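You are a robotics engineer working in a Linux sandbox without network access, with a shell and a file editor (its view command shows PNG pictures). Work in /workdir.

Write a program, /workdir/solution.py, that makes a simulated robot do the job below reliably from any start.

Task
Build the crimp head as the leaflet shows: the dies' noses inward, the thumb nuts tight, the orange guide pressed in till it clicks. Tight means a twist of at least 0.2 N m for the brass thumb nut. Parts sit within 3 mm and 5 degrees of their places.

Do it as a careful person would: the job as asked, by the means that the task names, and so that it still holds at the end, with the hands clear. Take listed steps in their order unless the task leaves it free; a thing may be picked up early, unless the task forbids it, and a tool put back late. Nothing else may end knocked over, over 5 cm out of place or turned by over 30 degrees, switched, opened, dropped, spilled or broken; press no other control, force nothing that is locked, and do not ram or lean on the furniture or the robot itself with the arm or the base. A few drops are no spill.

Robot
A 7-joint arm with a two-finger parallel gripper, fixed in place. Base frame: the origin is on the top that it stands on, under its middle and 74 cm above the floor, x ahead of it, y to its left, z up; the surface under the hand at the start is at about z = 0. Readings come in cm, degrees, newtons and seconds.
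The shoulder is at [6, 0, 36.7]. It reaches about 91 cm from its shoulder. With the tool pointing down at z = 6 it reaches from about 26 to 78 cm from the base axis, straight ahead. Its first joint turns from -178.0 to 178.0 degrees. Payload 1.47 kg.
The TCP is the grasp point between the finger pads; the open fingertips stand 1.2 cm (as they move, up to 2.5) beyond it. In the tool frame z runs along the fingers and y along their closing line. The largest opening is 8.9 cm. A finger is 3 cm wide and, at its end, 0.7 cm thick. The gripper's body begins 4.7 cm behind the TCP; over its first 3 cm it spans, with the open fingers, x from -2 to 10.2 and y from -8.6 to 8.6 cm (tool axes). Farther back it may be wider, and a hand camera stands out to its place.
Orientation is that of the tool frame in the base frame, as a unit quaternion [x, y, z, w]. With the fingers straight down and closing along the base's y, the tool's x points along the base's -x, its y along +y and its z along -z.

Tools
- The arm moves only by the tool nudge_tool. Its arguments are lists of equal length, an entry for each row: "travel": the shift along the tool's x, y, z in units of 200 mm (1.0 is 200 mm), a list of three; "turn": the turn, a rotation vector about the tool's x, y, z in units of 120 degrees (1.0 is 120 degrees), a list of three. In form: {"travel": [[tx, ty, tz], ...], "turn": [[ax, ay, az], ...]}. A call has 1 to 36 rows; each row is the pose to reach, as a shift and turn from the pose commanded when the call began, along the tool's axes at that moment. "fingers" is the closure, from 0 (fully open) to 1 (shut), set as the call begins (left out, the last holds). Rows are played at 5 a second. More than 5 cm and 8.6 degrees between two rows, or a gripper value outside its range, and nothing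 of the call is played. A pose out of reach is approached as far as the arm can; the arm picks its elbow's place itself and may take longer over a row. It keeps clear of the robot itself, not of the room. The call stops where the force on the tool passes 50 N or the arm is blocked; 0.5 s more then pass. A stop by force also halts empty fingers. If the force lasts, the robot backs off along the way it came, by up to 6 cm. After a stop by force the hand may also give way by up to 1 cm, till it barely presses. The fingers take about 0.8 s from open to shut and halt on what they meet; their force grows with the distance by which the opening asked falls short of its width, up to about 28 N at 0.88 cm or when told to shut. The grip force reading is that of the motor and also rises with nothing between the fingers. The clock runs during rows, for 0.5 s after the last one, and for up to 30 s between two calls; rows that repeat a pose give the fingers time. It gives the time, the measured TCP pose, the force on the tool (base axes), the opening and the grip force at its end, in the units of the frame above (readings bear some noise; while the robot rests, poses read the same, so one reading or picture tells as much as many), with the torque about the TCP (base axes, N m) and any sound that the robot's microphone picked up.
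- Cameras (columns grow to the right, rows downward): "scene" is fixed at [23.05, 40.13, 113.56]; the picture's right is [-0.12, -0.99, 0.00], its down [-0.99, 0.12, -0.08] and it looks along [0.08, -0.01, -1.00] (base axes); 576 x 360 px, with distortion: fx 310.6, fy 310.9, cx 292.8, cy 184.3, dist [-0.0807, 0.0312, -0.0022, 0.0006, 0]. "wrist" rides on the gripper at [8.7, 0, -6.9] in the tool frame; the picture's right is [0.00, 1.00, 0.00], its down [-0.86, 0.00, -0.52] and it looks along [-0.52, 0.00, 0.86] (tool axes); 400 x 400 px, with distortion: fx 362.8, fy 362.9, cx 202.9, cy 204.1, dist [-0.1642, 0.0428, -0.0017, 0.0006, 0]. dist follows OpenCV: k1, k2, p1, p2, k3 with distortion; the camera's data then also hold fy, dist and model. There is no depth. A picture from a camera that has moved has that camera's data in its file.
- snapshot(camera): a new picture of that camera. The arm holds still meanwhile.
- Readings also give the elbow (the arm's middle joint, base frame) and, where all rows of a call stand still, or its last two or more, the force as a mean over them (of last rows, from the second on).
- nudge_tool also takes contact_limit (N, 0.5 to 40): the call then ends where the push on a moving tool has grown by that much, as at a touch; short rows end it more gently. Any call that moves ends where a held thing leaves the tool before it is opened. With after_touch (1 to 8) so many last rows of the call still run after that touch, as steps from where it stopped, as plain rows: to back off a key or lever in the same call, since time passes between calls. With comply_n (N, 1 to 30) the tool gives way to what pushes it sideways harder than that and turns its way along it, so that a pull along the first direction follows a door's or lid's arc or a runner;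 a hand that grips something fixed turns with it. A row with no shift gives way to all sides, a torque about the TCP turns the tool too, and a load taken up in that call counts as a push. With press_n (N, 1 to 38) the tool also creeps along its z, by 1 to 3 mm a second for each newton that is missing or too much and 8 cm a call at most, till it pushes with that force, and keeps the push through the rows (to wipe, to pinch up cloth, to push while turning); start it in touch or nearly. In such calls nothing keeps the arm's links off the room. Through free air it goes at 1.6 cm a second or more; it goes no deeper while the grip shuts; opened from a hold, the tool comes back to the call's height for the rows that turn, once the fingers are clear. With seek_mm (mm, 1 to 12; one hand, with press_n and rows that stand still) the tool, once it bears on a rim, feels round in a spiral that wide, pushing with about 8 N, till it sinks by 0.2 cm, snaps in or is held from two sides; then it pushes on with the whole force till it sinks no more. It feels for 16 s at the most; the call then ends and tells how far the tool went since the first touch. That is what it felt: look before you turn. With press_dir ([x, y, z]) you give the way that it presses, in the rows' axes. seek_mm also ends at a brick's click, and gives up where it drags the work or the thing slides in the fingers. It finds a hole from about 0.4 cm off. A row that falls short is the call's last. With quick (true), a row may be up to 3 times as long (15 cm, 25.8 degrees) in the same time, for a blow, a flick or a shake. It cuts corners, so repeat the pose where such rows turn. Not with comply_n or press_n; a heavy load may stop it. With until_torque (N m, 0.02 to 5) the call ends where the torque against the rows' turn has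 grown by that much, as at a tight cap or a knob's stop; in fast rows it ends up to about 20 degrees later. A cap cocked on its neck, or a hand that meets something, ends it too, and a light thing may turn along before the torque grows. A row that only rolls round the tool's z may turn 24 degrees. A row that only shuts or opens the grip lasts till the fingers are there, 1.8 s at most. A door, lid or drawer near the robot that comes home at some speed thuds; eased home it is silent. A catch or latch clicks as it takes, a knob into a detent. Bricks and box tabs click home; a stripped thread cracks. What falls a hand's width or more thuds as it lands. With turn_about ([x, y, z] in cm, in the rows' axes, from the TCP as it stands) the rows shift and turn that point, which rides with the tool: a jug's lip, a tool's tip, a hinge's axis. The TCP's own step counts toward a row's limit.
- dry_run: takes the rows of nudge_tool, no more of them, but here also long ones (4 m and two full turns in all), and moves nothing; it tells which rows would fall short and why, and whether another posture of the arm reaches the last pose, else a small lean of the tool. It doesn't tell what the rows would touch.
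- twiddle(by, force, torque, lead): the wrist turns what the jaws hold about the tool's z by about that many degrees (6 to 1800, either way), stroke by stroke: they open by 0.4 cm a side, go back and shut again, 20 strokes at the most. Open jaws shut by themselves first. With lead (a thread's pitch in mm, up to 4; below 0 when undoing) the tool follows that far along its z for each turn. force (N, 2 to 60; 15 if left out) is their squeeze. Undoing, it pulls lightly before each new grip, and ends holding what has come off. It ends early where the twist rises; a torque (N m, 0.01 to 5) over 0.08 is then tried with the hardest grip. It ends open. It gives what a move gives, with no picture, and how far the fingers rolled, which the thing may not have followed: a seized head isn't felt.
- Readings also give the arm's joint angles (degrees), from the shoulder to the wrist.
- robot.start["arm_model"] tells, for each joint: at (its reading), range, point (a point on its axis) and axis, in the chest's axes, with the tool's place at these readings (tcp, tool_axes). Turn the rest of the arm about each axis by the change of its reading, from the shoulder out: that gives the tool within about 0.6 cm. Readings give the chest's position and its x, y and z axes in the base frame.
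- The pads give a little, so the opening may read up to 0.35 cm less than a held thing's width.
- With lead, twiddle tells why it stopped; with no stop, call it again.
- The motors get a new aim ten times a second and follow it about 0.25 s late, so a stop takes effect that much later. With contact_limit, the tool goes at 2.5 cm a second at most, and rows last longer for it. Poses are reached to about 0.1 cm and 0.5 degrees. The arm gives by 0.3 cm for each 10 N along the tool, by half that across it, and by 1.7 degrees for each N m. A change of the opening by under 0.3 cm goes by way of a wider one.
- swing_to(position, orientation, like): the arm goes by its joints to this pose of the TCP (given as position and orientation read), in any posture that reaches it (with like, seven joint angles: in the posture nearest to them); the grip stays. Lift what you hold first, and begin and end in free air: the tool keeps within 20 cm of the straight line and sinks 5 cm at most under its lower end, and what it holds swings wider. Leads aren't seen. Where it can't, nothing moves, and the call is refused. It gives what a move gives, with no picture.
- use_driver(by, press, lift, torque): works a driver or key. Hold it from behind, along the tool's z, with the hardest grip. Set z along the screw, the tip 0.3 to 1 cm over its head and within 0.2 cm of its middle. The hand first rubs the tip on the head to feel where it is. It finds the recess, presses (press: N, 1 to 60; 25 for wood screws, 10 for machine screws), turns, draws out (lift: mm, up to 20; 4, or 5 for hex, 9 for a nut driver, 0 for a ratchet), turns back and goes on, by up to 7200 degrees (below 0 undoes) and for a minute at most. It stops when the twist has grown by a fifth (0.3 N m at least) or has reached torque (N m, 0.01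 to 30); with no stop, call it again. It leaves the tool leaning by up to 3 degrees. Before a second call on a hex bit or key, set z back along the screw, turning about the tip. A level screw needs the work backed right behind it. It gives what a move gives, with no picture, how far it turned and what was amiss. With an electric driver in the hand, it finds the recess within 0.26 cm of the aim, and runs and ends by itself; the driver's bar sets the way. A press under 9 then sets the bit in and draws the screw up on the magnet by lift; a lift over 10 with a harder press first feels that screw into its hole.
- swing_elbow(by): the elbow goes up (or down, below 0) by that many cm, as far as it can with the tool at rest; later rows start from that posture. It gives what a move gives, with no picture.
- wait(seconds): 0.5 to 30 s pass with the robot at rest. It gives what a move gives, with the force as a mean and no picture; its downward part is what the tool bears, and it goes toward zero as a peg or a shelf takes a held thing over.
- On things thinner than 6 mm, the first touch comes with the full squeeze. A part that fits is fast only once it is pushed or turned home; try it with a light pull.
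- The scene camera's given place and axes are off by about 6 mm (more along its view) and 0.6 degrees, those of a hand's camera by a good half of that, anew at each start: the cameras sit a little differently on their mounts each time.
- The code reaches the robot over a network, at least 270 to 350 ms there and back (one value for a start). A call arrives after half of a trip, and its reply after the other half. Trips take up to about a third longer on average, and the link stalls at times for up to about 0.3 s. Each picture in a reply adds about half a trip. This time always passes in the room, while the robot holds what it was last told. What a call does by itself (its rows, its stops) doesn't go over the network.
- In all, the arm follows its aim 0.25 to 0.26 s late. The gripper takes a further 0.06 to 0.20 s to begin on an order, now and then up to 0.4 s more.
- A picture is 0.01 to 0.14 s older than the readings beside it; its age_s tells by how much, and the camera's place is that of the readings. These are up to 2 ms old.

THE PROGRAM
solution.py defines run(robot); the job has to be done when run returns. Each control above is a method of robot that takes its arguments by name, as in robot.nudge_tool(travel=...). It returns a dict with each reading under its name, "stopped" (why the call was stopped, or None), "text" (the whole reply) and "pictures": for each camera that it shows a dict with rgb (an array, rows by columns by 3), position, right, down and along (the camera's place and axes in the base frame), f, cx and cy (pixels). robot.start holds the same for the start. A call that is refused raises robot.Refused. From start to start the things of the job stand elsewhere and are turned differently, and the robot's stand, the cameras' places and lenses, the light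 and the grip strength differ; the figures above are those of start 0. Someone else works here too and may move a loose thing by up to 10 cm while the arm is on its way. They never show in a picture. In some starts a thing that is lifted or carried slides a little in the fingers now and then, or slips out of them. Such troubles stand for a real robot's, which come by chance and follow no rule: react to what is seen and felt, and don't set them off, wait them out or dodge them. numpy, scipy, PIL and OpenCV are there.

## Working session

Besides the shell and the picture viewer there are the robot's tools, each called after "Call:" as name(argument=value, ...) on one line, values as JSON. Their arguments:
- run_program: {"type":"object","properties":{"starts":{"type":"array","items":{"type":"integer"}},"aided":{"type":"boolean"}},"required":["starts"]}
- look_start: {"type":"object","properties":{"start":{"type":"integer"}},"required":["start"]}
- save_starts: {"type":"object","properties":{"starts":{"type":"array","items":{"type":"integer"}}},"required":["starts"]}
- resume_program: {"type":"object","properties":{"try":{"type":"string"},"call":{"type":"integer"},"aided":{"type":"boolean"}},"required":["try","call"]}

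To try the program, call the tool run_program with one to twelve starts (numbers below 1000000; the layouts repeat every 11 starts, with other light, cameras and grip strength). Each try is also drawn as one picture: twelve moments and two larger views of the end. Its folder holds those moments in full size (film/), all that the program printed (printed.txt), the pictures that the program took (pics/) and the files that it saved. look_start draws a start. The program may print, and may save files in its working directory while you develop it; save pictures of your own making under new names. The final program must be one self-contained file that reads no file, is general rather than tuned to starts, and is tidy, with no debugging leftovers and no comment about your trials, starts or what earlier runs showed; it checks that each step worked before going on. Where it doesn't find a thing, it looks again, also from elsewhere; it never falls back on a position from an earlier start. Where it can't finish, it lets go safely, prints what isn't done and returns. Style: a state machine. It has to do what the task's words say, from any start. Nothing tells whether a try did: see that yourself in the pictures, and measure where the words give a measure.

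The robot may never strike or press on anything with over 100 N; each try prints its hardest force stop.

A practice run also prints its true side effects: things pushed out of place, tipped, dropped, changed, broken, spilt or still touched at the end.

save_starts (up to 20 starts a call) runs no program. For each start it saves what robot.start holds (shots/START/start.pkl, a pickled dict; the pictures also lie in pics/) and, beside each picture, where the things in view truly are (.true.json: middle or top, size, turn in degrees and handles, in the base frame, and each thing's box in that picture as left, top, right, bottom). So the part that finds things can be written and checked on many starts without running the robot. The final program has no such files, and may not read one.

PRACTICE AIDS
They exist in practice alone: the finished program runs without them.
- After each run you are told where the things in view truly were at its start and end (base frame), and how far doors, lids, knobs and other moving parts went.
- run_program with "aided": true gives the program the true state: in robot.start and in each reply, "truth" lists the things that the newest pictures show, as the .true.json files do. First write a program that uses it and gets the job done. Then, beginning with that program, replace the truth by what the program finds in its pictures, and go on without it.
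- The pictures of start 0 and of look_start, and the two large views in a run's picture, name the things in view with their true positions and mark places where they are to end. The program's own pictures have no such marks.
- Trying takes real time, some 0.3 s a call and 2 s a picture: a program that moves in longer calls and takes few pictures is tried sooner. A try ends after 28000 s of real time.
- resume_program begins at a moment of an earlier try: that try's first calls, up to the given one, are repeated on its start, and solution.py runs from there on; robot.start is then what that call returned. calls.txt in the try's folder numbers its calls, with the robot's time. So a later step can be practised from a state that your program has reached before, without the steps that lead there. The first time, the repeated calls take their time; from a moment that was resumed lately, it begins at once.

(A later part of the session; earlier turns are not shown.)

```bash
cd /workdir && ls -la . src dev runs && wc -l src/*.py && cat src/a_base.py
```

```text
.:
total 80
drwxr-xr-x  9 agent agent  4096 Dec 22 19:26 .
drwxr-xr-x 22 root  root   4096 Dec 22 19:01 ..
drwxr-xr-x  2 agent agent  4096 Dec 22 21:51 dev
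drwxr-xr-x  2 agent agent  4096 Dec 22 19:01 pics
drwxr-xr-x 20 agent agent  4096 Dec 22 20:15 runs
drwxr-xr-x 50 agent agent  4096 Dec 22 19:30 shots
-rw-r--r--  1 agent agent 43085 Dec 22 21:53 solution.py
drwxr-xr-x  2 agent agent  4096 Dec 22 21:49 src
drwxr-xr-x  3 agent agent  4096 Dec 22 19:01 start0
drwxr-xr-x  2 agent agent  4096 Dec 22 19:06 view

dev:
total 69168
drwxr-xr-x 2 agent agent     4096 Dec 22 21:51 .
drwxr-xr-x 9 agent agent     4096 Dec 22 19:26 ..
-rw-r--r-- 1 agent agent     3790 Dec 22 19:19 ba.py
-rw-r--r-- 1 agent agent      300 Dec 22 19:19 ba0.pkl
-rwxr-xr-x 1 agent agent      133 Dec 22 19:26 build.sh
-rw-r--r-- 1 agent agent      957 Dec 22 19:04 ex1.py
-rw-r--r-- 1 agent agent     2018 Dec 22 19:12 ex2.py
-rw-r--r-- 1 agent agent     1350 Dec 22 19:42 ex3.py
-rw-r--r-- 1 agent agent     4110 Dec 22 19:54 ex4.py
-rw-r--r-- 1 agent agent     1077 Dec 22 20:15 ex5.py
-rw-r--r-- 1 agent agent      408 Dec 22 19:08 geo.py
-rw-r--r-- 1 agent agent     1071 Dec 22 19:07 kin.py
-rw-r--r-- 1 agent agent     1807 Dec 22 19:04 lib0.py
-rw-r--r-- 1 agent agent     3835 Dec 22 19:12 lib1.py
-rw-r--r-- 1 agent agent     1729 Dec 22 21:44 logs.py
-rw-r--r-- 1 agent agent      826 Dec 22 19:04 mont.py
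-rw-r--r-- 1 agent agent    21897 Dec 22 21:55 parts.pkl
-rw-r--r-- 1 agent agent      598 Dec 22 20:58 prep.py
-rw-r--r-- 1 agent agent     1165 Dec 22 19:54 rec.py
-rw-r--r-- 1 agent agent     1964 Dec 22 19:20 rect.py
-rw-r--r-- 1 agent agent     2756 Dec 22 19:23 rect2.py
-rw-r--r-- 1 agent agent   254490 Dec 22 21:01 rows.pkl
-rw-r--r-- 1 agent agent      896 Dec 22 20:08 rs.py
-rw-r--r-- 1 agent agent    43085 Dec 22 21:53 sol.py
-rw-r--r-- 1 agent agent 70349014 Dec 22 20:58 survey.pkl
-rw-r--r-- 1 agent agent      570 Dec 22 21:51 t1.py
-rw-r--r-- 1 agent agent     1978 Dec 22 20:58 t_col.py
-rw-r--r-- 1 agent agent     1514 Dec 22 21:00 t_det.py
-rw-r--r-- 1 agent agent     3029 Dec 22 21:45 t_dim.py
-rw-r--r-- 1 agent agent     1559 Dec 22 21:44 t_hand.py
-rw-r--r-- 1 agent agent      692 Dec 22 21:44 t_out.py
-rw-r--r-- 1 agent agent      600 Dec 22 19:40 t_scene.py
-rw-r--r-- 1 agent agent     1896 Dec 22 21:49 t_sur.py
-rw-r--r-- 1 agent agent    20647 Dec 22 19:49 truth007.json

runs:
total 80
drwxr-xr-x 20 agent agent 4096 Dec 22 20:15 .
drwxr-xr-x  9 agent agent 4096 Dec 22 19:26 ..
drwxr-xr-x  3 agent agent 4096 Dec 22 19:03 002_start1
drwxr-xr-x  4 agent agent 4096 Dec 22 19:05 003_start10
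drwxr-xr-x  4 agent agent 4096 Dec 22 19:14 004_start0
drwxr-xr-x  4 agent agent 4096 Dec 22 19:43 007_start11
drwxr-xr-x  4 agent agent 4096 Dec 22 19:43 007_start12
drwxr-xr-x  4 agent agent 4096 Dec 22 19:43 007_start13
drwxr-xr-x  4 agent agent 4096 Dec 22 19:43 007_start15
drwxr-xr-x  4 agent agent 4096 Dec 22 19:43 007_start16
drwxr-xr-x  4 agent agent 4096 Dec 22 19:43 007_start17
drwxr-xr-x  4 agent agent 4096 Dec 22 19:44 007_start18
drwxr-xr-x  4 agent agent 4096 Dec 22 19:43 007_start20
drwxr-xr-x  4 agent agent 4096 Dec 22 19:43 007_start21
drwxr-xr-x  4 agent agent 4096 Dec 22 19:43 007_start41
drwxr-xr-x  4 agent agent 4096 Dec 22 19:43 007_start47
drwxr-xr-x  4 agent agent 4096 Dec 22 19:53 008_start11
drwxr-xr-x  4 agent agent 4096 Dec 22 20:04 009_start22
drwxr-xr-x  4 agent agent 4096 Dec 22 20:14 010_start22
drwxr-xr-x  4 agent agent 4096 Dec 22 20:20 011_start22

src:
total 60
drwxr-xr-x 2 agent agent  4096 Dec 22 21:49 .
drwxr-xr-x 9 agent agent  4096 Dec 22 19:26 ..
-rw-r--r-- 1 agent agent  9959 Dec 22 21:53 a_base.py
-rw-r--r-- 1 agent agent 13505 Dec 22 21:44 b_picture.py
-rw-r--r-- 1 agent agent 11177 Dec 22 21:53 c_parts.py
-rw-r--r-- 1 agent agent  6541 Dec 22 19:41 d_arm.py
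-rw-r--r-- 1 agent agent  1903 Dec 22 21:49 e_bench.py
  250 src/a_base.py
  278 src/b_picture.py
  218 src/c_parts.py
  146 src/d_arm.py
   32 src/e_bench.py
  924 total
"""Builds the crimp head in the leaflet's order: bush, dies, cover, thumb nuts, guide.

Lengths are in cm and angles in degrees. A pose is a 4 x 4 matrix. A part's own frame has its
origin in the middle of its foot and z up; a die's nose points along its -x.
"""
from dataclasses import dataclass, field
from functools import cached_property

import cv2
import numpy as np
from scipy import ndimage
from scipy.spatial.transform import Rotation

# ---------------------------------------------------------------------------------- poses

X, Y, Z = np.eye(3)


def shift(*offset):
    pose = np.eye(4)
    pose[:3, 3] = np.ravel(offset)
    return pose


def turn(axis, angle):
    x, y, z = axis
    cross = np.array([[0, -z, y], [z, 0, -x], [-y, x, 0]])
    pose = np.eye(4)
    pose[:3, :3] += np.sin(np.radians(angle)) * cross + (1 - np.cos(np.radians(angle))) * cross @ cross
    return pose


def twist(values):
    """The pose of a shift (first three values) and a rotation vector (last three)."""
    angle = np.linalg.norm(values[3:])
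    return shift(values[:3]) @ turn(np.divide(values[3:], angle) if angle else Z, angle)


def frame(position, axes):
    pose = shift(position)
    pose[:3, :3] = Rotation.from_matrix(axes).as_matrix()
    return pose


def inverse(pose):
    back = np.eye(4)
    back[:3, :3] = pose[:3, :3].T
    back[:3, 3] = -pose[:3, 3] @ pose[:3, :3]
    return back


def carry(pose, points):
    return np.asarray(points) @ pose[:3, :3].T + pose[:3, 3]


def rotation_vector(pose):
    return Rotation.from_matrix(pose[:3, :3]).as_rotvec(degrees=True)


def wrap(angle, period=360):
    return (angle + period / 2) % period - period / 2


def bearing(vector):
    return np.degrees(np.arctan2(vector[1], vector[0]))


def heading(pose):
    """The turn about the vertical, read from the pose's y axis, which a lean leaves level."""
    return wrap(bearing(pose[:3, 1]) - 90)


def tilt(pose):
    return np.degrees(np.arccos(np.clip(pose[2, 2], -1, 1)))


def spoke(angle):
    angle = np.radians(angle)
    return np.stack([np.cos(angle), np.sin(angle), np.zeros_like(angle)], -1)


def gap(a, b):
    """The level distance between two poses."""
    return np.linalg.norm(a[:2, 3] - b[:2, 3])


def raised(pose, by):
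    return shift(0, 0, by) @ pose


def pointing_down(yaw, lean=0.0):
    """The tool's attitude with its camera on the side opposite to yaw; a positive lean lowers the camera."""
    return turn(Z, yaw) @ turn(Y, 180 - lean)


# ---------------------------------------------------------------------------------- shapes

class Prism:
    """A convex outline drawn out along z."""

    def __init__(self, outline, low, high, radius=None):
        self.outline = np.array(outline, float)
        self.low, self.high, self.radius = low, high, radius
        sides = np.roll(self.outline, -1, 0) - self.outline
        normals = np.c_[sides[:, 1], -sides[:, 0], np.zeros(len(sides))]
        normals /= np.linalg.norm(normals, axis=1)[:, None]
        self.normals = np.vstack([normals, Z, -Z])
        self.offsets = np.r_[(normals[:, :2] * self.outline).sum(1), high, -low]
        self.corners = np.vstack([np.c_[self.outline, np.full(len(sides), z)] for z in (low, high)])

    def distance(self, points):
        if self.radius:
            aside = np.linalg.norm(points[:, :2] - self.outline.mean(0), axis=1) - self.radius
            return np.maximum(aside, np.maximum(points[:, 2] - self.high, self.low - points[:, 2]))
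        return (points @ self.normals.T - self.offsets).max(-1)

    def hides(self, points, eye, margin):
        """Which points the prism, grown by margin, hides from the eye."""
        outside = points @ self.normals.T - self.offsets - margin
        rate = (eye - points) @ self.normals.T
        cut = -outside / np.where(abs(rate) < 1e-9, 1e-9, rate)
        return np.where(rate < 0, cut, 0).max(1).clip(0) < np.where(rate >= 0, cut, 1).min(1).clip(None, 1)

    def edges(self, eye, spacing):
        """Points on the edges and, for a drum, on its outline as the eye sees it, with their tangents."""
        lines, points, tangents = [], [], []
        if self.radius:
            middle = self.corners.mean(0) * [1, 1, 0]
            for height in (self.low, self.high):
                rim, along = circle(self.radius, middle + height * Z, spacing)
                points.append(rim)
                tangents.append(along)
            away = max(np.linalg.norm((eye - middle)[:2]), self.radius)
            grazing = bearing(eye - middle) + np.degrees(np.arccos(self.radius / away)) * np.array([-1, 1])
            lines = [(foot + self.low * Z, foot + self.high * Z) for foot in middle + self.radius * spoke(grazing)]
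        else:
            below, above = np.split(self.corners, 2)
            lines = [*zip(below, above), *zip(below, np.roll(below, 1, 0)), *zip(above, np.roll(above, 1, 0))]
        for first, last in lines:
            length = np.linalg.norm(last - first)
            count = max(1, round(length / spacing))
            points.append(first + (np.arange(count)[:, None] + 0.5) / count * (last - first))
            tangents.append(np.tile((last - first) / length, (count, 1)))
        return np.vstack(points), np.vstack(tangents)


def circle(radius, centre, spacing):
    """Points on a level circle, and their tangents."""
    angles = np.linspace(0, 360, int(np.clip(2 * np.pi * radius / spacing, 16, 90)), endpoint=False)
    return centre + radius * spoke(angles), spoke(angles + 90)


def box(x0, x1, y0, y1, low, high):
    return Prism([(x0, y0), (x1, y0), (x1, y1), (x0, y1)], low, high)


def drum(radius, low, high, centre=(0, 0)):
    return Prism(radius * spoke(np.arange(0, 360, 11.25))[:, :2] + centre, low, high, radius)


# The housing, in a frame on the bench under its middle with x along a slot.
DECK = 3.33
POCKET_FLOOR = 2.2
SLOT_INNER, SLOT_OUTER, SLOT_HALF_WIDTH = 1.55, 4.285, 0.67
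BORE_RADIUS, DECK_RADIUS = 1.05, 6.4
SHOULDER, STUD_TOP = 5.7, 7.22
STUDS = 5.2 * spoke(np.array([30.0, 150.0, 270.0]))
SLOT_ANGLES = np.arange(0.0, 360.0, 60.0)
HOUSING = ([box(-7.5, 7.5, -7.5, 7.5, 0, 0.6), drum(DECK_RADIUS, 0.6, DECK)]
           + [drum(0.55, DECK, SHOULDER, stud[:2]) for stud in STUDS]
           + [drum(0.3, SHOULDER, STUD_TOP, stud[:2]) for stud in STUDS])



@dataclass(eq=False)
class Kind:
    """A sort of loose part."""
    name: str
    colour: str
    solids: list
    rings: list             # (radius, centre) of the round edges on its upper faces
    rests: list             # the attitudes in which it can lie
    width: float            # between the pads
    hold: tuple             # where the fingertips go when it is taken to its seat
    waist: tuple            # the point to hold it by when it is only moved or turned over
    symmetry: float = 0     # after how many degrees about z it looks the same; 0 if it is round

    @cached_property
    def corners(self):
        return np.vstack([solid.corners for solid in self.solids])

    @cached_property
    def middle(self):
        return (self.corners.min(0) + self.corners.max(0)) / 2

    @cached_property
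    def radius(self):
        return np.linalg.norm(self.corners - self.middle, axis=1).max()

    def foot(self, pose):
        """The height of its lowest point."""
        return carry(pose, self.corners)[:, 2].min()

    def resting(self, attitude, place):
        """Its pose in this attitude, with its middle over the place and its lowest point at the place's height."""
        pose = frame(np.zeros(3), attitude[:3, :3]) @ shift(-self.middle)
        return shift(np.array(place) - self.foot(pose) * Z) @ pose


UPRIGHT, ON_SIDE, ON_HEAD = np.eye(4), turn(X, 90), turn(X, 180)
NOSE = Prism([(-1.2, -0.6), (-1.2, 0.6), (-1.65, 0.6), (-2.4, 0.2), (-2.4, -0.2), (-1.65, -0.6)], 2.4, 3.4)
COVER_TOP, BOSS_TOP, SPIGOT = 0.6, 2.18, 0.97
COVER_HOLES = 5.2 * spoke(np.array([90.0, 210.0, 330.0]))
BUSH = Kind('bush', 'brass', [drum(0.98, 0, 2.26)], [(0.59, 2.26 * Z)], [UPRIGHT, ON_SIDE, ON_HEAD],
            width=2.0, hold=(0, 0, 1.3), waist=(0, 0, 1.15))
DIE = Kind('die', 'steel', [box(-1.2, 1.2, -0.6, 0.6, 0, 3.4), NOSE], [],
           [UPRIGHT, ON_SIDE, turn(X, -90), ON_HEAD, turn(Y, 90), turn(Y, -63.4)],
           width=1.2, hold=(0.45, 0, 2.12), waist=(-0.1, 0, 1.9), symmetry=360)
COVER = Kind('cover', 'blue', [drum(6.4, 0, COVER_TOP), drum(1.35, COVER_TOP, BOSS_TOP)],
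             [(0.79, BOSS_TOP * Z)] + [(0.35, hole + COVER_TOP * Z) for hole in COVER_HOLES], [UPRIGHT],
             width=2.8, hold=(0, 0, 0.8), waist=(0, 0, 1.6), symmetry=120)
NUT = Kind('thumb nut', 'brass', [drum(1.27, 0.55, 1.5), drum(0.65, 0, 0.55)], [(0.34, 1.58 * Z)],
           [UPRIGHT, ON_SIDE, ON_HEAD, turn(X, 41)], width=2.5, hold=(0, 0, 0.35), waist=(0, 0, 1.05))
GUIDE = Kind('guide', 'orange', [drum(1.1, SPIGOT, 2.37), drum(0.68, 0, SPIGOT)], [(0.9, 2.37 * Z)],
             [UPRIGHT, ON_SIDE, ON_HEAD, turn(X, 67)], width=2.2, hold=(0, 0, 1.2), waist=(0, 0, 1.65))
KINDS = [BUSH, DIE, COVER, NUT, GUIDE]

# The robot's own stand and camera pole, in the base frame.
STAND = [box(-14, 14.3, -13.5, 21.3, 6.5, 10.3), drum(11.0, 0, 6.5), drum(4.8, 10, 120, (-10, 17)),
         drum(7.0, 10, 45, (6, 0))]
ARM_AXIS = np.array([6.0, 0.0, 0.0])

# The gripper, in the tool frame.
OPEN = 8.89
CAMERA_MOUNT = shift(8.665, 0, -6.925) @ turn(Y, -31.1) @ turn(Z, 90)


def fingertip(width):
    """How far beyond the TCP the fingers end: their links swing forward as they close."""
    return np.sqrt(5.5 ** 2 - (width / 2 - 0.89) ** 2) - 3.0


def finger_shapes(width):
    tip, pad = fingertip(width), width / 2
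    steps = [(1.5, 0.0, 0.68, 3.8, 0.0), (1.0, 0.6, 1.35, 3.8, 1.15), (1.6, 0.0, 2.0, 5.0, 3.6),
             (1.6, 0.0, 3.6, 7.5, 5.0)]
    return [box(-half, half, *sorted([side * (pad + inner), side * (pad + outer)]), tip - far, tip - near)
            for side in (-1, 1) for half, inner, outer, far, near in steps]
```

```bash
cd /workdir && cat src/b_picture.py
```

```text
# ---------------------------------------------------------------------------------- pictures

class Picture:
    """A picture with its camera; a wrist picture also knows the tool's pose and the opening."""

    def __init__(self, data, width=None, mount_error=np.eye(4), grey=(0, 0)):
        self.rgb = np.asarray(data['rgb'], np.float32)
        self.size = self.rgb.shape[:2]
        self.focal = np.array([data['f'], data.get('fy', data['f'])])
        self.centre = np.array([data['cx'], data['cy']])
        self.distortion = np.array(data.get('dist', np.zeros(5)), float)
        self.given = frame(data['position'], np.c_[data['right'], data['down'], data['along']])
        self.tool = self.given @ inverse(CAMERA_MOUNT)
        self.width = width
        self.camera = self.given @ mount_error
        self.grey = grey

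    @property
    def eye(self):
        return self.camera[:3, 3]

    def project(self, points):
        local = (np.asarray(points) - self.eye) @ self.camera[:3, :3]
        depth = np.maximum(local[..., 2], 1e-3)
        x, y = (local[..., 0] / depth).clip(-1.6, 1.6), (local[..., 1] / depth).clip(-1.6, 1.6)
        k1, k2, p1, p2, k3 = self.distortion
        r = x * x + y * y
        near = np.minimum(r, 1.4)
        radial = 1 + near * (k1 + near * (k2 + near * k3))
        return np.stack([x * radial + 2 * p1 * x * y + p2 * (r + 2 * x * x),
                         y * radial + 2 * p2 * x * y + p1 * (r + 2 * y * y)], -1) * self.focal + self.centre

    def ray(self, pixel):
        flat = cv2.undistortPoints(((pixel - self.centre) / self.focal).reshape(1, 1, 2), np.eye(3), self.distortion)
        ray = self.camera[:3, :3] @ np.r_[flat.ravel(), 1]
        return ray / np.linalg.norm(ray)

    def on_level(self, pixel, height):
        """The point at that height which the pixel shows."""
        ray = self.ray(pixel)
        return self.eye + ray * (height - self.eye[2]) / min(ray[2], -0.05)

    def scale_at(self, point):
        """Pixels to the cm."""
        return self.focal[0] / np.linalg.norm(point - self.eye)

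    def shows(self, point, margin=0):
        pixel = self.project(point)
        return bool(self.within(pixel, margin)) and not self.fingers[int(pixel[1]), int(pixel[0])]

    def within(self, pixels, margin=0):
        return ((pixels >= margin) & (pixels <= np.array(self.size[::-1]) - 1 - margin)).all(-1)

    def sample(self, layer, points, outside=0.0):
        pixels = self.project(points)
        values = ndimage.map_coordinates(layer, [pixels[..., 1], pixels[..., 0]], order=1, output=np.float32)
        return np.where(self.within(pixels), values, outside).astype(np.float32)

    def cover_of(self, shapes, pose, grow=0):
        """The pixels that these shapes cover."""
        mask = np.zeros(self.size, np.uint8)
        for shape in shapes:
            corners = carry(pose, shape.corners)
            ahead = (corners - self.eye) @ self.camera[:3, 2] > 1
            if ahead.sum() > 2:
                hull = cv2.convexHull(np.int32(16 * self.project(corners[ahead])))
                cv2.fillConvexPoly(mask, hull, 1, shift=4)
        return cv2.dilate(mask, disc(grow)) > 0

    @cached_property
    def fingers(self):
        if self.width is None:
            return np.zeros(self.size, bool)
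        return self.cover_of(finger_shapes(self.width), self.tool, grow=3)

    @cached_property
    def light(self):
        return cv2.GaussianBlur(self.rgb.mean(2), (0, 0), 0.7)

    @cached_property
    def chroma(self):
        """Red and blue against green, as logarithms."""
        logs = np.log(cv2.GaussianBlur(self.rgb, (0, 0), 0.9) + 6)
        return logs[..., [0, 2]] - logs[..., [1]]

    @cached_property
    def greenness(self):
        red, blue = self.chroma[..., 0], self.chroma[..., 1]
        return np.where((red < 0) & (blue < 0.02), -(red + blue) / 2, 0)

    @cached_property
    def logs(self):
        return list(np.log(self.rgb + 20).transpose(2, 0, 1))

    @cached_property
    def colours(self):
        """How much each pixel looks like each material, from 0 to 1."""
        red, blue = self.chroma[..., 0] - self.grey[0], self.chroma[..., 1] - self.grey[1]
        orange = ramp(red + 0.33 * blue, 0.1, 0.24)
        glint = ramp(self.light, 200, 230) * ramp(blue, -0.03, -0.1)
        brass = np.maximum(ramp(red - blue, 0.08, 0.3), glint) * (1 - orange)
        paint = ramp(blue, 0.15, 0.35)
        plain = (1 - paint) * (1 - orange) * (1 - brass)
        green = weights = plain * ramp(red, -0.05, -0.16) * ramp(blue, 0.03, -0.03) * ~self.fingers
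        for _ in range(3):
            shade = self.light / local_mean(self.light, weights ** 2)
            weights = green * ramp(shade, 0.45, 0.7)
        pallor = red / np.minimum(local_mean(red, weights ** 2), -0.08)
        layers = {'bench': weights * ramp(red, -0.09, -0.16), 'brass': brass, 'orange': orange, 'blue': paint,
                  'steel': plain * np.maximum(ramp(shade, 0.66, 0.46), ramp(pallor, 0.62, 0.3)),
                  'bright': ramp(shade, 0.5, 0.9)}
        return {name: layer.astype(np.float32) for name, layer in layers.items()}


def local_mean(layer, weights):
    small = cv2.resize(np.dstack([layer * weights, weights]), None, fx=0.25, fy=0.25, interpolation=cv2.INTER_AREA)
    small = cv2.GaussianBlur(small, (0, 0), 6) + 1e-3 * small.mean((0, 1)) + 1e-9
    return cv2.resize(small[..., 0] / small[..., 1], layer.shape[::-1])


def disc(radius):
    return cv2.getStructuringElement(cv2.MORPH_ELLIPSE, (2 * radius + 1,) * 2)


def ramp(values, zero, one):
    return np.clip((values - zero) / (one - zero), 0, 1)


def level_grid(centre, reach, step, height):
    offsets = np.arange(-reach, reach + step / 2, step)
    xs, ys = np.meshgrid(centre[0] + offsets, centre[1] + offsets)
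    return np.dstack([xs, ys, np.full_like(xs, height)])


def find_edges(picture, layers, points, tangents, reach, lighter=None):
    """Looks across each tangent for the picture's edge near its point; with lighter, for a rise in that direction.

    Gives the pixels found, the unit normals and the edges' strengths.
    """
    pixels = picture.project(points)
    along = picture.project(points + 0.01 * tangents) - pixels
    along /= np.linalg.norm(along, axis=1)[:, None] + 1e-12
    normals = np.c_[-along[:, 1], along[:, 0]]
    if lighter is not None:
        normals *= np.where(((picture.project(points + 0.01 * lighter) - pixels) * normals).sum(1) < 0, -1, 1)[:, None]
    steps = np.arange(-reach - 1, reach + 1.01, 0.25)
    spots = (pixels[:, None, None] + normals[:, None, None] * steps[:, None, None]
             + along[:, None, None] * np.array([-1.0, 0.0, 1.0])[:, None])
    profiles = np.stack([ndimage.map_coordinates(layer, [spots[..., 1], spots[..., 0]], order=1, mode='nearest').mean(2)
                         for layer in layers], -1)
    slopes = profiles[:, 6:] - profiles[:, :-6]
    slopes = np.linalg.norm(slopes, axis=2) if lighter is None else slopes[..., 0]
    steps = steps[3:-3]
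    before, here, after = slopes[:, :-2], slopes[:, 1:-1], slopes[:, 2:]
    peaks = np.where((here >= before) & (here > after), here, 0)
    rows, best = np.arange(len(points)), (peaks * (1 - 0.5 * (steps[1:-1] / (reach + 0.5)) ** 2)).argmax(1)
    before, here, after = before[rows, best], here[rows, best], after[rows, best]
    offsets = steps[best + 1] + 0.25 * np.clip((before - after) / (2 * (before - 2 * here + after) - 1e-9), -1, 1)
    strengths = np.where(picture.within(pixels, reach + 2), peaks[rows, best], 0)
    return pixels + normals * offsets[:, None], normals, strengths


def solve(misses, values, spreads, scale):
    """Robust least squares of misses(values) in pixels; the values are held near zero by their spreads."""
    values = np.array(values, float)
    for _ in range(4):
        errors = misses(values)
        slopes = np.stack([(misses(values + 1e-3 * unit) - errors) / 1e-3 for unit in np.eye(len(values))], 1)
        weights = 1 / (1 + (errors / scale) ** 2)
        prior = 1 / np.square(spreads)
        values -= np.linalg.solve(slopes.T @ (slopes * weights[:, None]) + np.diag(prior),
                                  slopes.T @ (errors * weights) + prior * values)
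    return values


# ---------------------------------------------------------------------------------- the housing

def deck_pattern(points):
    """1 where the housing's deck is solid, 0 in its slots and its bore."""
    solid = np.linalg.norm(points[..., :2], axis=-1) > BORE_RADIUS
    for angle in SLOT_ANGLES:
        out, side = points @ spoke(angle), points @ spoke(angle + 90)
        solid &= ~((out > SLOT_INNER) & (out < SLOT_OUTER) & (abs(side) < SLOT_HALF_WIDTH))
    return solid.astype(np.float32)


def spot_housing(picture, centre, reach, step, on_green=True):
    """The pose (its turn only up to 60 degrees) and the match of the best star of slots on green."""
    ground = level_grid(centre, reach + 5, step, DECK)
    light = picture.sample(picture.light, ground) + np.indices(ground.shape[:2], np.float32).sum(0) % 2 * 2
    patch = level_grid((0, 0), 4.8, step, 0)
    half = len(patch) // 2
    green = picture.sample(ramp(picture.greenness, 0.06, 0.16), ground * [1, 1, 0])
    radii = np.linalg.norm(level_grid((0, 0), 14, step, 0), axis=2)
    ring = ((radii > 11) & (radii < 14)).astype(np.float32)
    on_bench = ramp(cv2.filter2D(green, -1, ring / ring.sum()), 0.1, 0.3)[half:-half, half:-half] if on_green else 1
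    best = (None, 0)
    for yaw in np.arange(0, 60, 3):
        pattern = cv2.GaussianBlur(deck_pattern(carry(turn(Z, -yaw), patch)), (0, 0), 0.25 / step)
        match = cv2.matchTemplate(light, pattern, cv2.TM_CCOEFF_NORMED) * on_bench
        row, column = np.unravel_index(match.argmax(), match.shape)
        if match.max() > best[1]:
            best = (shift(*ground[row + half, column + half, :2], 0) @ turn(Z, yaw), match.max())
    return best


def deck_edges():
    """Points on the rims of the slots and the bore, with the directions toward the lighter deck."""
    points, outward = [], []
    for angle in SLOT_ANGLES:
        out, side = spoke(angle), spoke(angle + 90)
        for sign in (-1, 1):
            for radius in np.linspace(SLOT_INNER + 0.3, SLOT_OUTER - 0.3, 8):
                points.append(radius * out + sign * SLOT_HALF_WIDTH * side)
                outward.append(sign * side)
            for across in np.linspace(-0.45, 0.45, 4):
                points.append((SLOT_OUTER if sign > 0 else SLOT_INNER) * out + across * side)
                outward.append(sign * out)
    for radius, sign, count in ((BORE_RADIUS, 1, 24), (DECK_RADIUS, -1, 72)):
        rays = spoke(np.linspace(0, 360, count, endpoint=False))
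        points.extend(radius * rays)
        outward.extend(sign * rays)
    return np.array(points) + DECK * Z, np.array(outward)


def calibrate(pictures, housing):
    """Fits the housing's pose and the wrist camera's mounting error to the deck's edges in all pictures.

    Gives both, and the share of the edges that were found where the fit puts them.
    """
    points, outward = deck_edges()
    layers = [[(picture.light / 255) ** 2.2] for picture in pictures]

    def place(values):
        for picture in pictures:
            picture.camera = picture.given @ twist(values[4:])
        return housing @ shift(values[:3]) @ turn(Z, values[3])

    def misses(values):
        world = carry(place(values), points)
        return np.concatenate([((picture.project(world[seen]) - pixels[seen]) * normals[seen]).sum(1)
                               for picture, (pixels, normals, seen) in zip(pictures, found)])

    values = np.zeros(10)
    for reach in (9, 9, 6, 4, 3, 2):
        pose = place(values)
        hints = outward @ pose[:3, :3].T
        found = []
        for picture, layer in zip(pictures, layers):
            pixels, normals, strengths = find_edges(picture, layer, carry(pose, points), np.cross(hints, Z), reach, hints)
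            found.append((pixels, normals, strengths > 0.25 * np.median(strengths)))
        values = solve(misses, values, [9, 9, 0.3, 20, 1, 1, 0.5, 1, 1, 1], reach / 6)
    share = (abs(misses(values)) < 0.7).sum() / (len(points) * len(pictures))
    return place(values), twist(values[4:]), share


def orient_housing(pictures, housing):
    """Of the six turns that the slots allow, the one at which the studs and the square plate match too."""
    def stud_contrast(pose):
        spots = (STUDS[:, None, None] + 0.4 * spoke(np.arange(0.0, 360, 45))[:, None]
                 + np.linspace(DECK + 0.3, SHOULDER, 5)[:, None] * Z)
        return sum(np.std(picture.sample(picture.light, carry(pose, stud)))
                   for picture in pictures for stud in spots if picture.within(picture.project(carry(pose, stud))).all())

    def plate_green(pose):
        corners = np.vstack([radius * spoke(np.array([45.0, 135, 225, 315])) for radius in (8.3, 8.8, 9.3)]) + 0.6 * Z
        return sum(picture.sample(picture.greenness, carry(pose, corners)).sum() for picture in pictures)

    housing = max((housing @ turn(Z, angle) for angle in (0, 60)), key=stud_contrast)
    return min((housing @ turn(Z, angle) for angle in (0, 120, 240)), key=plate_green)


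def white_balance(pictures, housing):
    """The chroma of the grey deck."""
    ring = carry(housing, circle(5.6, DECK * Z, 0.5)[0])
    return [np.median([picture.sample(picture.chroma[..., channel], ring) for picture in pictures]) for channel in (0, 1)]
```

```bash
cd /workdir && cat src/c_parts.py
```

```text
# ---------------------------------------------------------------------------------- finding parts

@dataclass(eq=False)
class Part:
    kind: Kind
    pose: np.ndarray
    match: float = 0.0

    @property
    def middle(self):
        return carry(self.pose, self.kind.middle)

    @property
    def body(self):
        return self.kind.solids, self.pose


class Stencil:
    """Compares a kind's silhouette with the patch of a picture round a point."""

    def __init__(self, picture, kind, point, slack, ignored):
        self.picture, self.kind, self.point = picture, kind, point
        scale = picture.scale_at(point)
        self.zoom = min(1.0, 22 / (kind.radius * scale))
        self.border = max(2, round(0.3 * min(kind.radius, 3) * scale * self.zoom))
        self.half = int(1.3 * kind.radius * scale * self.zoom) + self.border
        self.slack = int(slack * scale * self.zoom) + 1
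        self.pixel = picture.project(point)
        reach = self.half + self.slack
        warp = np.c_[self.zoom * np.eye(2), reach - self.zoom * self.pixel]
        layers = np.dstack([2 * picture.colours[kind.colour] - 1, 2 * picture.colours['bright'] - 1, np.ones(picture.size)])
        patch = cv2.warpAffine(np.float32(layers * ~ignored[..., None]), warp, (2 * reach + 1,) * 2)
        self.patch, self.seen = np.ascontiguousarray(patch[..., :2]), patch[..., 2]

    def template(self, pose):
        labels = np.zeros((2 * self.half + 1,) * 2, np.uint8)
        shapes = [(carry(pose, solid.corners), 2 if solid is NOSE else 1) for solid in self.kind.solids]
        for corners, label in sorted(shapes, key=lambda shape: -np.linalg.norm(shape[0].mean(0) - self.picture.eye)):
            pixels = (self.picture.project(corners) - self.pixel) * self.zoom + self.half
            cv2.fillConvexPoly(labels, cv2.convexHull(np.int32(16 * pixels)), label, shift=4)
        inside = cv2.erode(labels, disc(1)) / 2.0 > 0
        inside = (inside + np.float32(labels > 0)) / 2
        around = (cv2.dilate(labels, disc(self.border)) > 0) - inside
        nose, body = inside * (labels == 2), inside * (labels == 1)
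        tone = 0.3 * (nose / (nose.sum() + 4) - body / body.sum()) if self.kind is DIE else 0 * inside
        return np.float32(np.dstack([inside / inside.sum() - around / around.sum(), tone]))

    def match(self, attitude):
        """The best match (up to 1) in this attitude, the ray to the part's middle, and the share that was in sight."""
        template = self.template(shift(self.point) @ attitude @ shift(-self.kind.middle))
        weights = abs(template).sum(2)
        scores = cv2.matchTemplate(self.patch, template, cv2.TM_CCORR)
        row, column = np.unravel_index(scores.argmax(), scores.shape)
        seen = (self.seen[row:row + len(weights), column:column + len(weights)] * weights).sum()
        ray = self.picture.ray(self.pixel + (np.array([column, row]) - self.slack) / self.zoom)
        return scores.max() / max(seen, 0.6 * weights.sum()), ray, seen / weights.sum()


def attitudes(kind, rest):
    """The kind's attitudes in this rest, in steps of the turn about the vertical."""
    round_about = kind is not DIE and abs(rest[2, 2]) > 0.99
    return [turn(Z, angle) @ rest for angle in ([0] if round_about else np.arange(0, 360, 10))]


def blobs(picture, kind, centre, reach, ignored):
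    """Points near the centre, at the height of a part on its level, where a patch of the kind's colour stands out."""
    size = 0.4 * kind.radius
    step = size / 3
    ground = level_grid(centre, reach + 3 * size, step, centre[2] + kind.middle[2])
    layer = picture.sample(picture.colours[kind.colour] * ~ignored, ground)
    response = cv2.GaussianBlur(layer, (0, 0), 3) - cv2.GaussianBlur(layer, (0, 0), 8)
    peaks = (response == cv2.dilate(response, disc(5))) & (response > 0.25)
    return [point for point in ground[peaks] if np.linalg.norm((point - centre)[:2]) < reach]


def on_bench(picture, part):
    """The share of the part's surroundings that is green bench."""
    ring = cv2.dilate(np.uint8(picture.cover_of(*part.body)), disc(2)) > 0
    wide = cv2.dilate(np.uint8(ring), disc(int(1.2 * picture.scale_at(part.middle)))) > 0
    ring = wide & ~ring & ~picture.fingers
    return picture.colours['bench'][ring].mean() if ring.any() else 0


def hidden_by(picture, known):
    return np.any([picture.fingers] + [picture.cover_of(solids, pose, grow=1) for solids, pose in known], axis=0)


def find_parts(picture, kind, centre, reach, known=(), rests=(UPRIGHT,)):
    """What looks like this kind near the centre, resting on its level, apart from the known bodies.

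    Gives the best fit in each rest, for each patch of the kind's colour.
    """
    ignored = hidden_by(picture, known)
    parts = []
    for point in blobs(picture, kind, centre, reach, ignored):
        stencil = Stencil(picture, kind, point, 0.6 * kind.radius, ignored)
        for rest in rests:
            (match, ray, seen), attitude = max(((stencil.match(attitude), attitude) for attitude in attitudes(kind, rest)),
                                               key=lambda trial: trial[0][0])
            if match > 0.5 and seen > 0.6:
                height = carry(kind.resting(attitude, centre), kind.middle)[2]
                place = picture.eye + ray * (height - picture.eye[2]) / ray[2]
                parts.append(Part(kind, kind.resting(attitude, (*place[:2], centre[2])), match))
    return parts


def support(picture, part, known=()):
    """How well the picture shows the part's silhouette at its pose, and the share of it that is in sight."""
    if not picture.within(picture.project(part.middle)):
        return 0.0, 0.0
    stencil = Stencil(picture, part.kind, part.middle, 0.2, hidden_by(picture, known))
    match, _, seen = stencil.match(frame(np.zeros(3), part.pose[:3, :3]))
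    return match, seen


def settle_on_level(pictures, part, known=(), reach=0.3):
    """The part with its place and turn on its level fitted to the edges, and the share of its edges that fit."""
    kind, pose = part.kind, part.pose
    spreads = [0.5, 0.5, 0, 0, 0, 12 if kind.symmetry or 10 < tilt(pose) < 170 else 0]
    if kind is COVER:
        def darkness(angle):
            holes = carry(pose @ turn(Z, angle), COVER_HOLES + COVER_TOP * Z)
            return sum(picture.sample(picture.light - local_mean(picture.light, picture.colours['blue']), holes).sum()
                       for picture in pictures)
        pose = refine(pictures, kind, pose, [0.5, 0.5, 0, 0, 0, 0], known, reach)[0]
        pose = pose @ turn(Z, min(np.arange(-60, 60, 2), key=darkness))
    pose, share = refine(pictures, kind, pose, spreads, known, reach)
    return Part(kind, pose, part.match), share


def judge(pictures, part, known):
    """The part fitted to all the pictures that show it, with a match that counts silhouettes and edges."""
    views = [(picture, *support(picture, part, known)) for picture in pictures]
    views = sorted((view for view in views if view[2] > 0.7), key=lambda view: -view[1])[:3]
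    if not views or views[0][1] < 0.5 or max(on_bench(picture, part) for picture, _, _ in views) < 0.45:
        return Part(part.kind, part.pose, 0.0)
    part, share = settle_on_level([picture for picture, match, _ in views if match > 0.6 * views[0][1]], part, known)
    trials = [support(picture, part, known) for picture, _, _ in views]
    matches = [match * (0.4 + 0.6 * seen) for match, seen in trials]
    part.match = 0.25 * max(matches) + 0.25 * np.mean(matches) + 0.5 * share
    return part


def best_apart(parts):
    """Of fits that overlap, only the best."""
    kept = []
    for part in sorted(parts, key=lambda part: -part.match):
        if all(np.linalg.norm(part.middle - other.middle) > 1.7 for other in kept):
            kept.append(part)
    return kept


def read_bench(pictures, level, known, kinds=KINDS, any_rest=False):
    """The loose parts that these pictures show on the bench, the surest first."""
    parts = []
    for kind in kinds:
        for rest in kind.rests if any_rest else [UPRIGHT]:
            sightings = [part for picture in pictures
                         for part in find_parts(picture, kind, picture.on_level(picture.centre, level),
                                                0.85 * (picture.eye[2] - level), known, [rest])]
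            parts += [judge(pictures, part, known) for part in best_apart(sightings)]
    return [part for part in best_apart(parts) if part.match > 0.55]


def visible_edges(picture, kind, pose, known):
    """The part's edge points that the picture can show, and their tangents, in the part's frame."""
    eye = carry(inverse(pose), picture.eye)
    spacing = 3 / picture.scale_at(pose[:3, 3])
    edges = [solid.edges(eye, spacing) for solid in kind.solids]
    edges += [circle(radius, centre, spacing / 2) for radius, centre in kind.rings]
    points, tangents = (np.vstack(arrays) for arrays in zip(*edges))
    hidden = np.any([solid.hides(points, eye, -0.02) for solid in kind.solids], axis=0)
    for solids, place in [(finger_shapes(picture.width), picture.tool), *known]:
        local = carry(inverse(place) @ pose, points)
        for solid in solids:
            hidden |= solid.hides(local, carry(inverse(place), picture.eye), 0.05)
    hidden |= ~picture.within(picture.project(carry(pose, points)), 4)
    return points[~hidden], tangents[~hidden]


def refine(pictures, kind, pose, spreads, known=(), reach=0.25, axes=np.eye(4)):
    """Fits the part's edges to the pictures'. spreads says how far it may shift along and turn about the axes.

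    Gives the pose, and the share of its edges that the pictures show there.
    """
    pivot = frame(carry(pose, kind.middle), axes[:3, :3])
    free = np.nonzero(spreads)[0]
    start = inverse(pivot) @ pose

    def place(values):
        return pivot @ twist(values @ np.eye(6)[free]) @ start

    def misses(values):
        moved = place(values)
        return np.concatenate([((picture.project(carry(moved, points)) - pixels) * normals).sum(1)
                               for picture, (points, pixels, normals) in zip(pictures, found)])

    values = np.zeros(len(free))
    for share in (1, 1, 0.6, 0.4, 0):
        pose, found, count = place(values), [], 0
        for picture in pictures:
            points, tangents = visible_edges(picture, kind, pose, known)
            span = max(2, share * reach * picture.scale_at(pose[:3, 3]))
            if len(points):
                pixels, normals, strengths = find_edges(picture, picture.logs, carry(pose, points),
                                                        tangents @ pose[:3, :3].T, span)
                clear = strengths > 0.1
                found.append((points[clear], pixels[clear], normals[clear]))
            else:
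                found.append((points, points[:, :2], points[:, :2]))
            count += len(points)
        if sum(len(points) for points, _, _ in found) < 12:
            return pose, 0.0
        if len(free):
            values = solve(misses, values, np.array(spreads)[free] / 3, max(0.7, span / 4))
    return place(values), np.exp(-np.square(misses(values))).sum() / count
```

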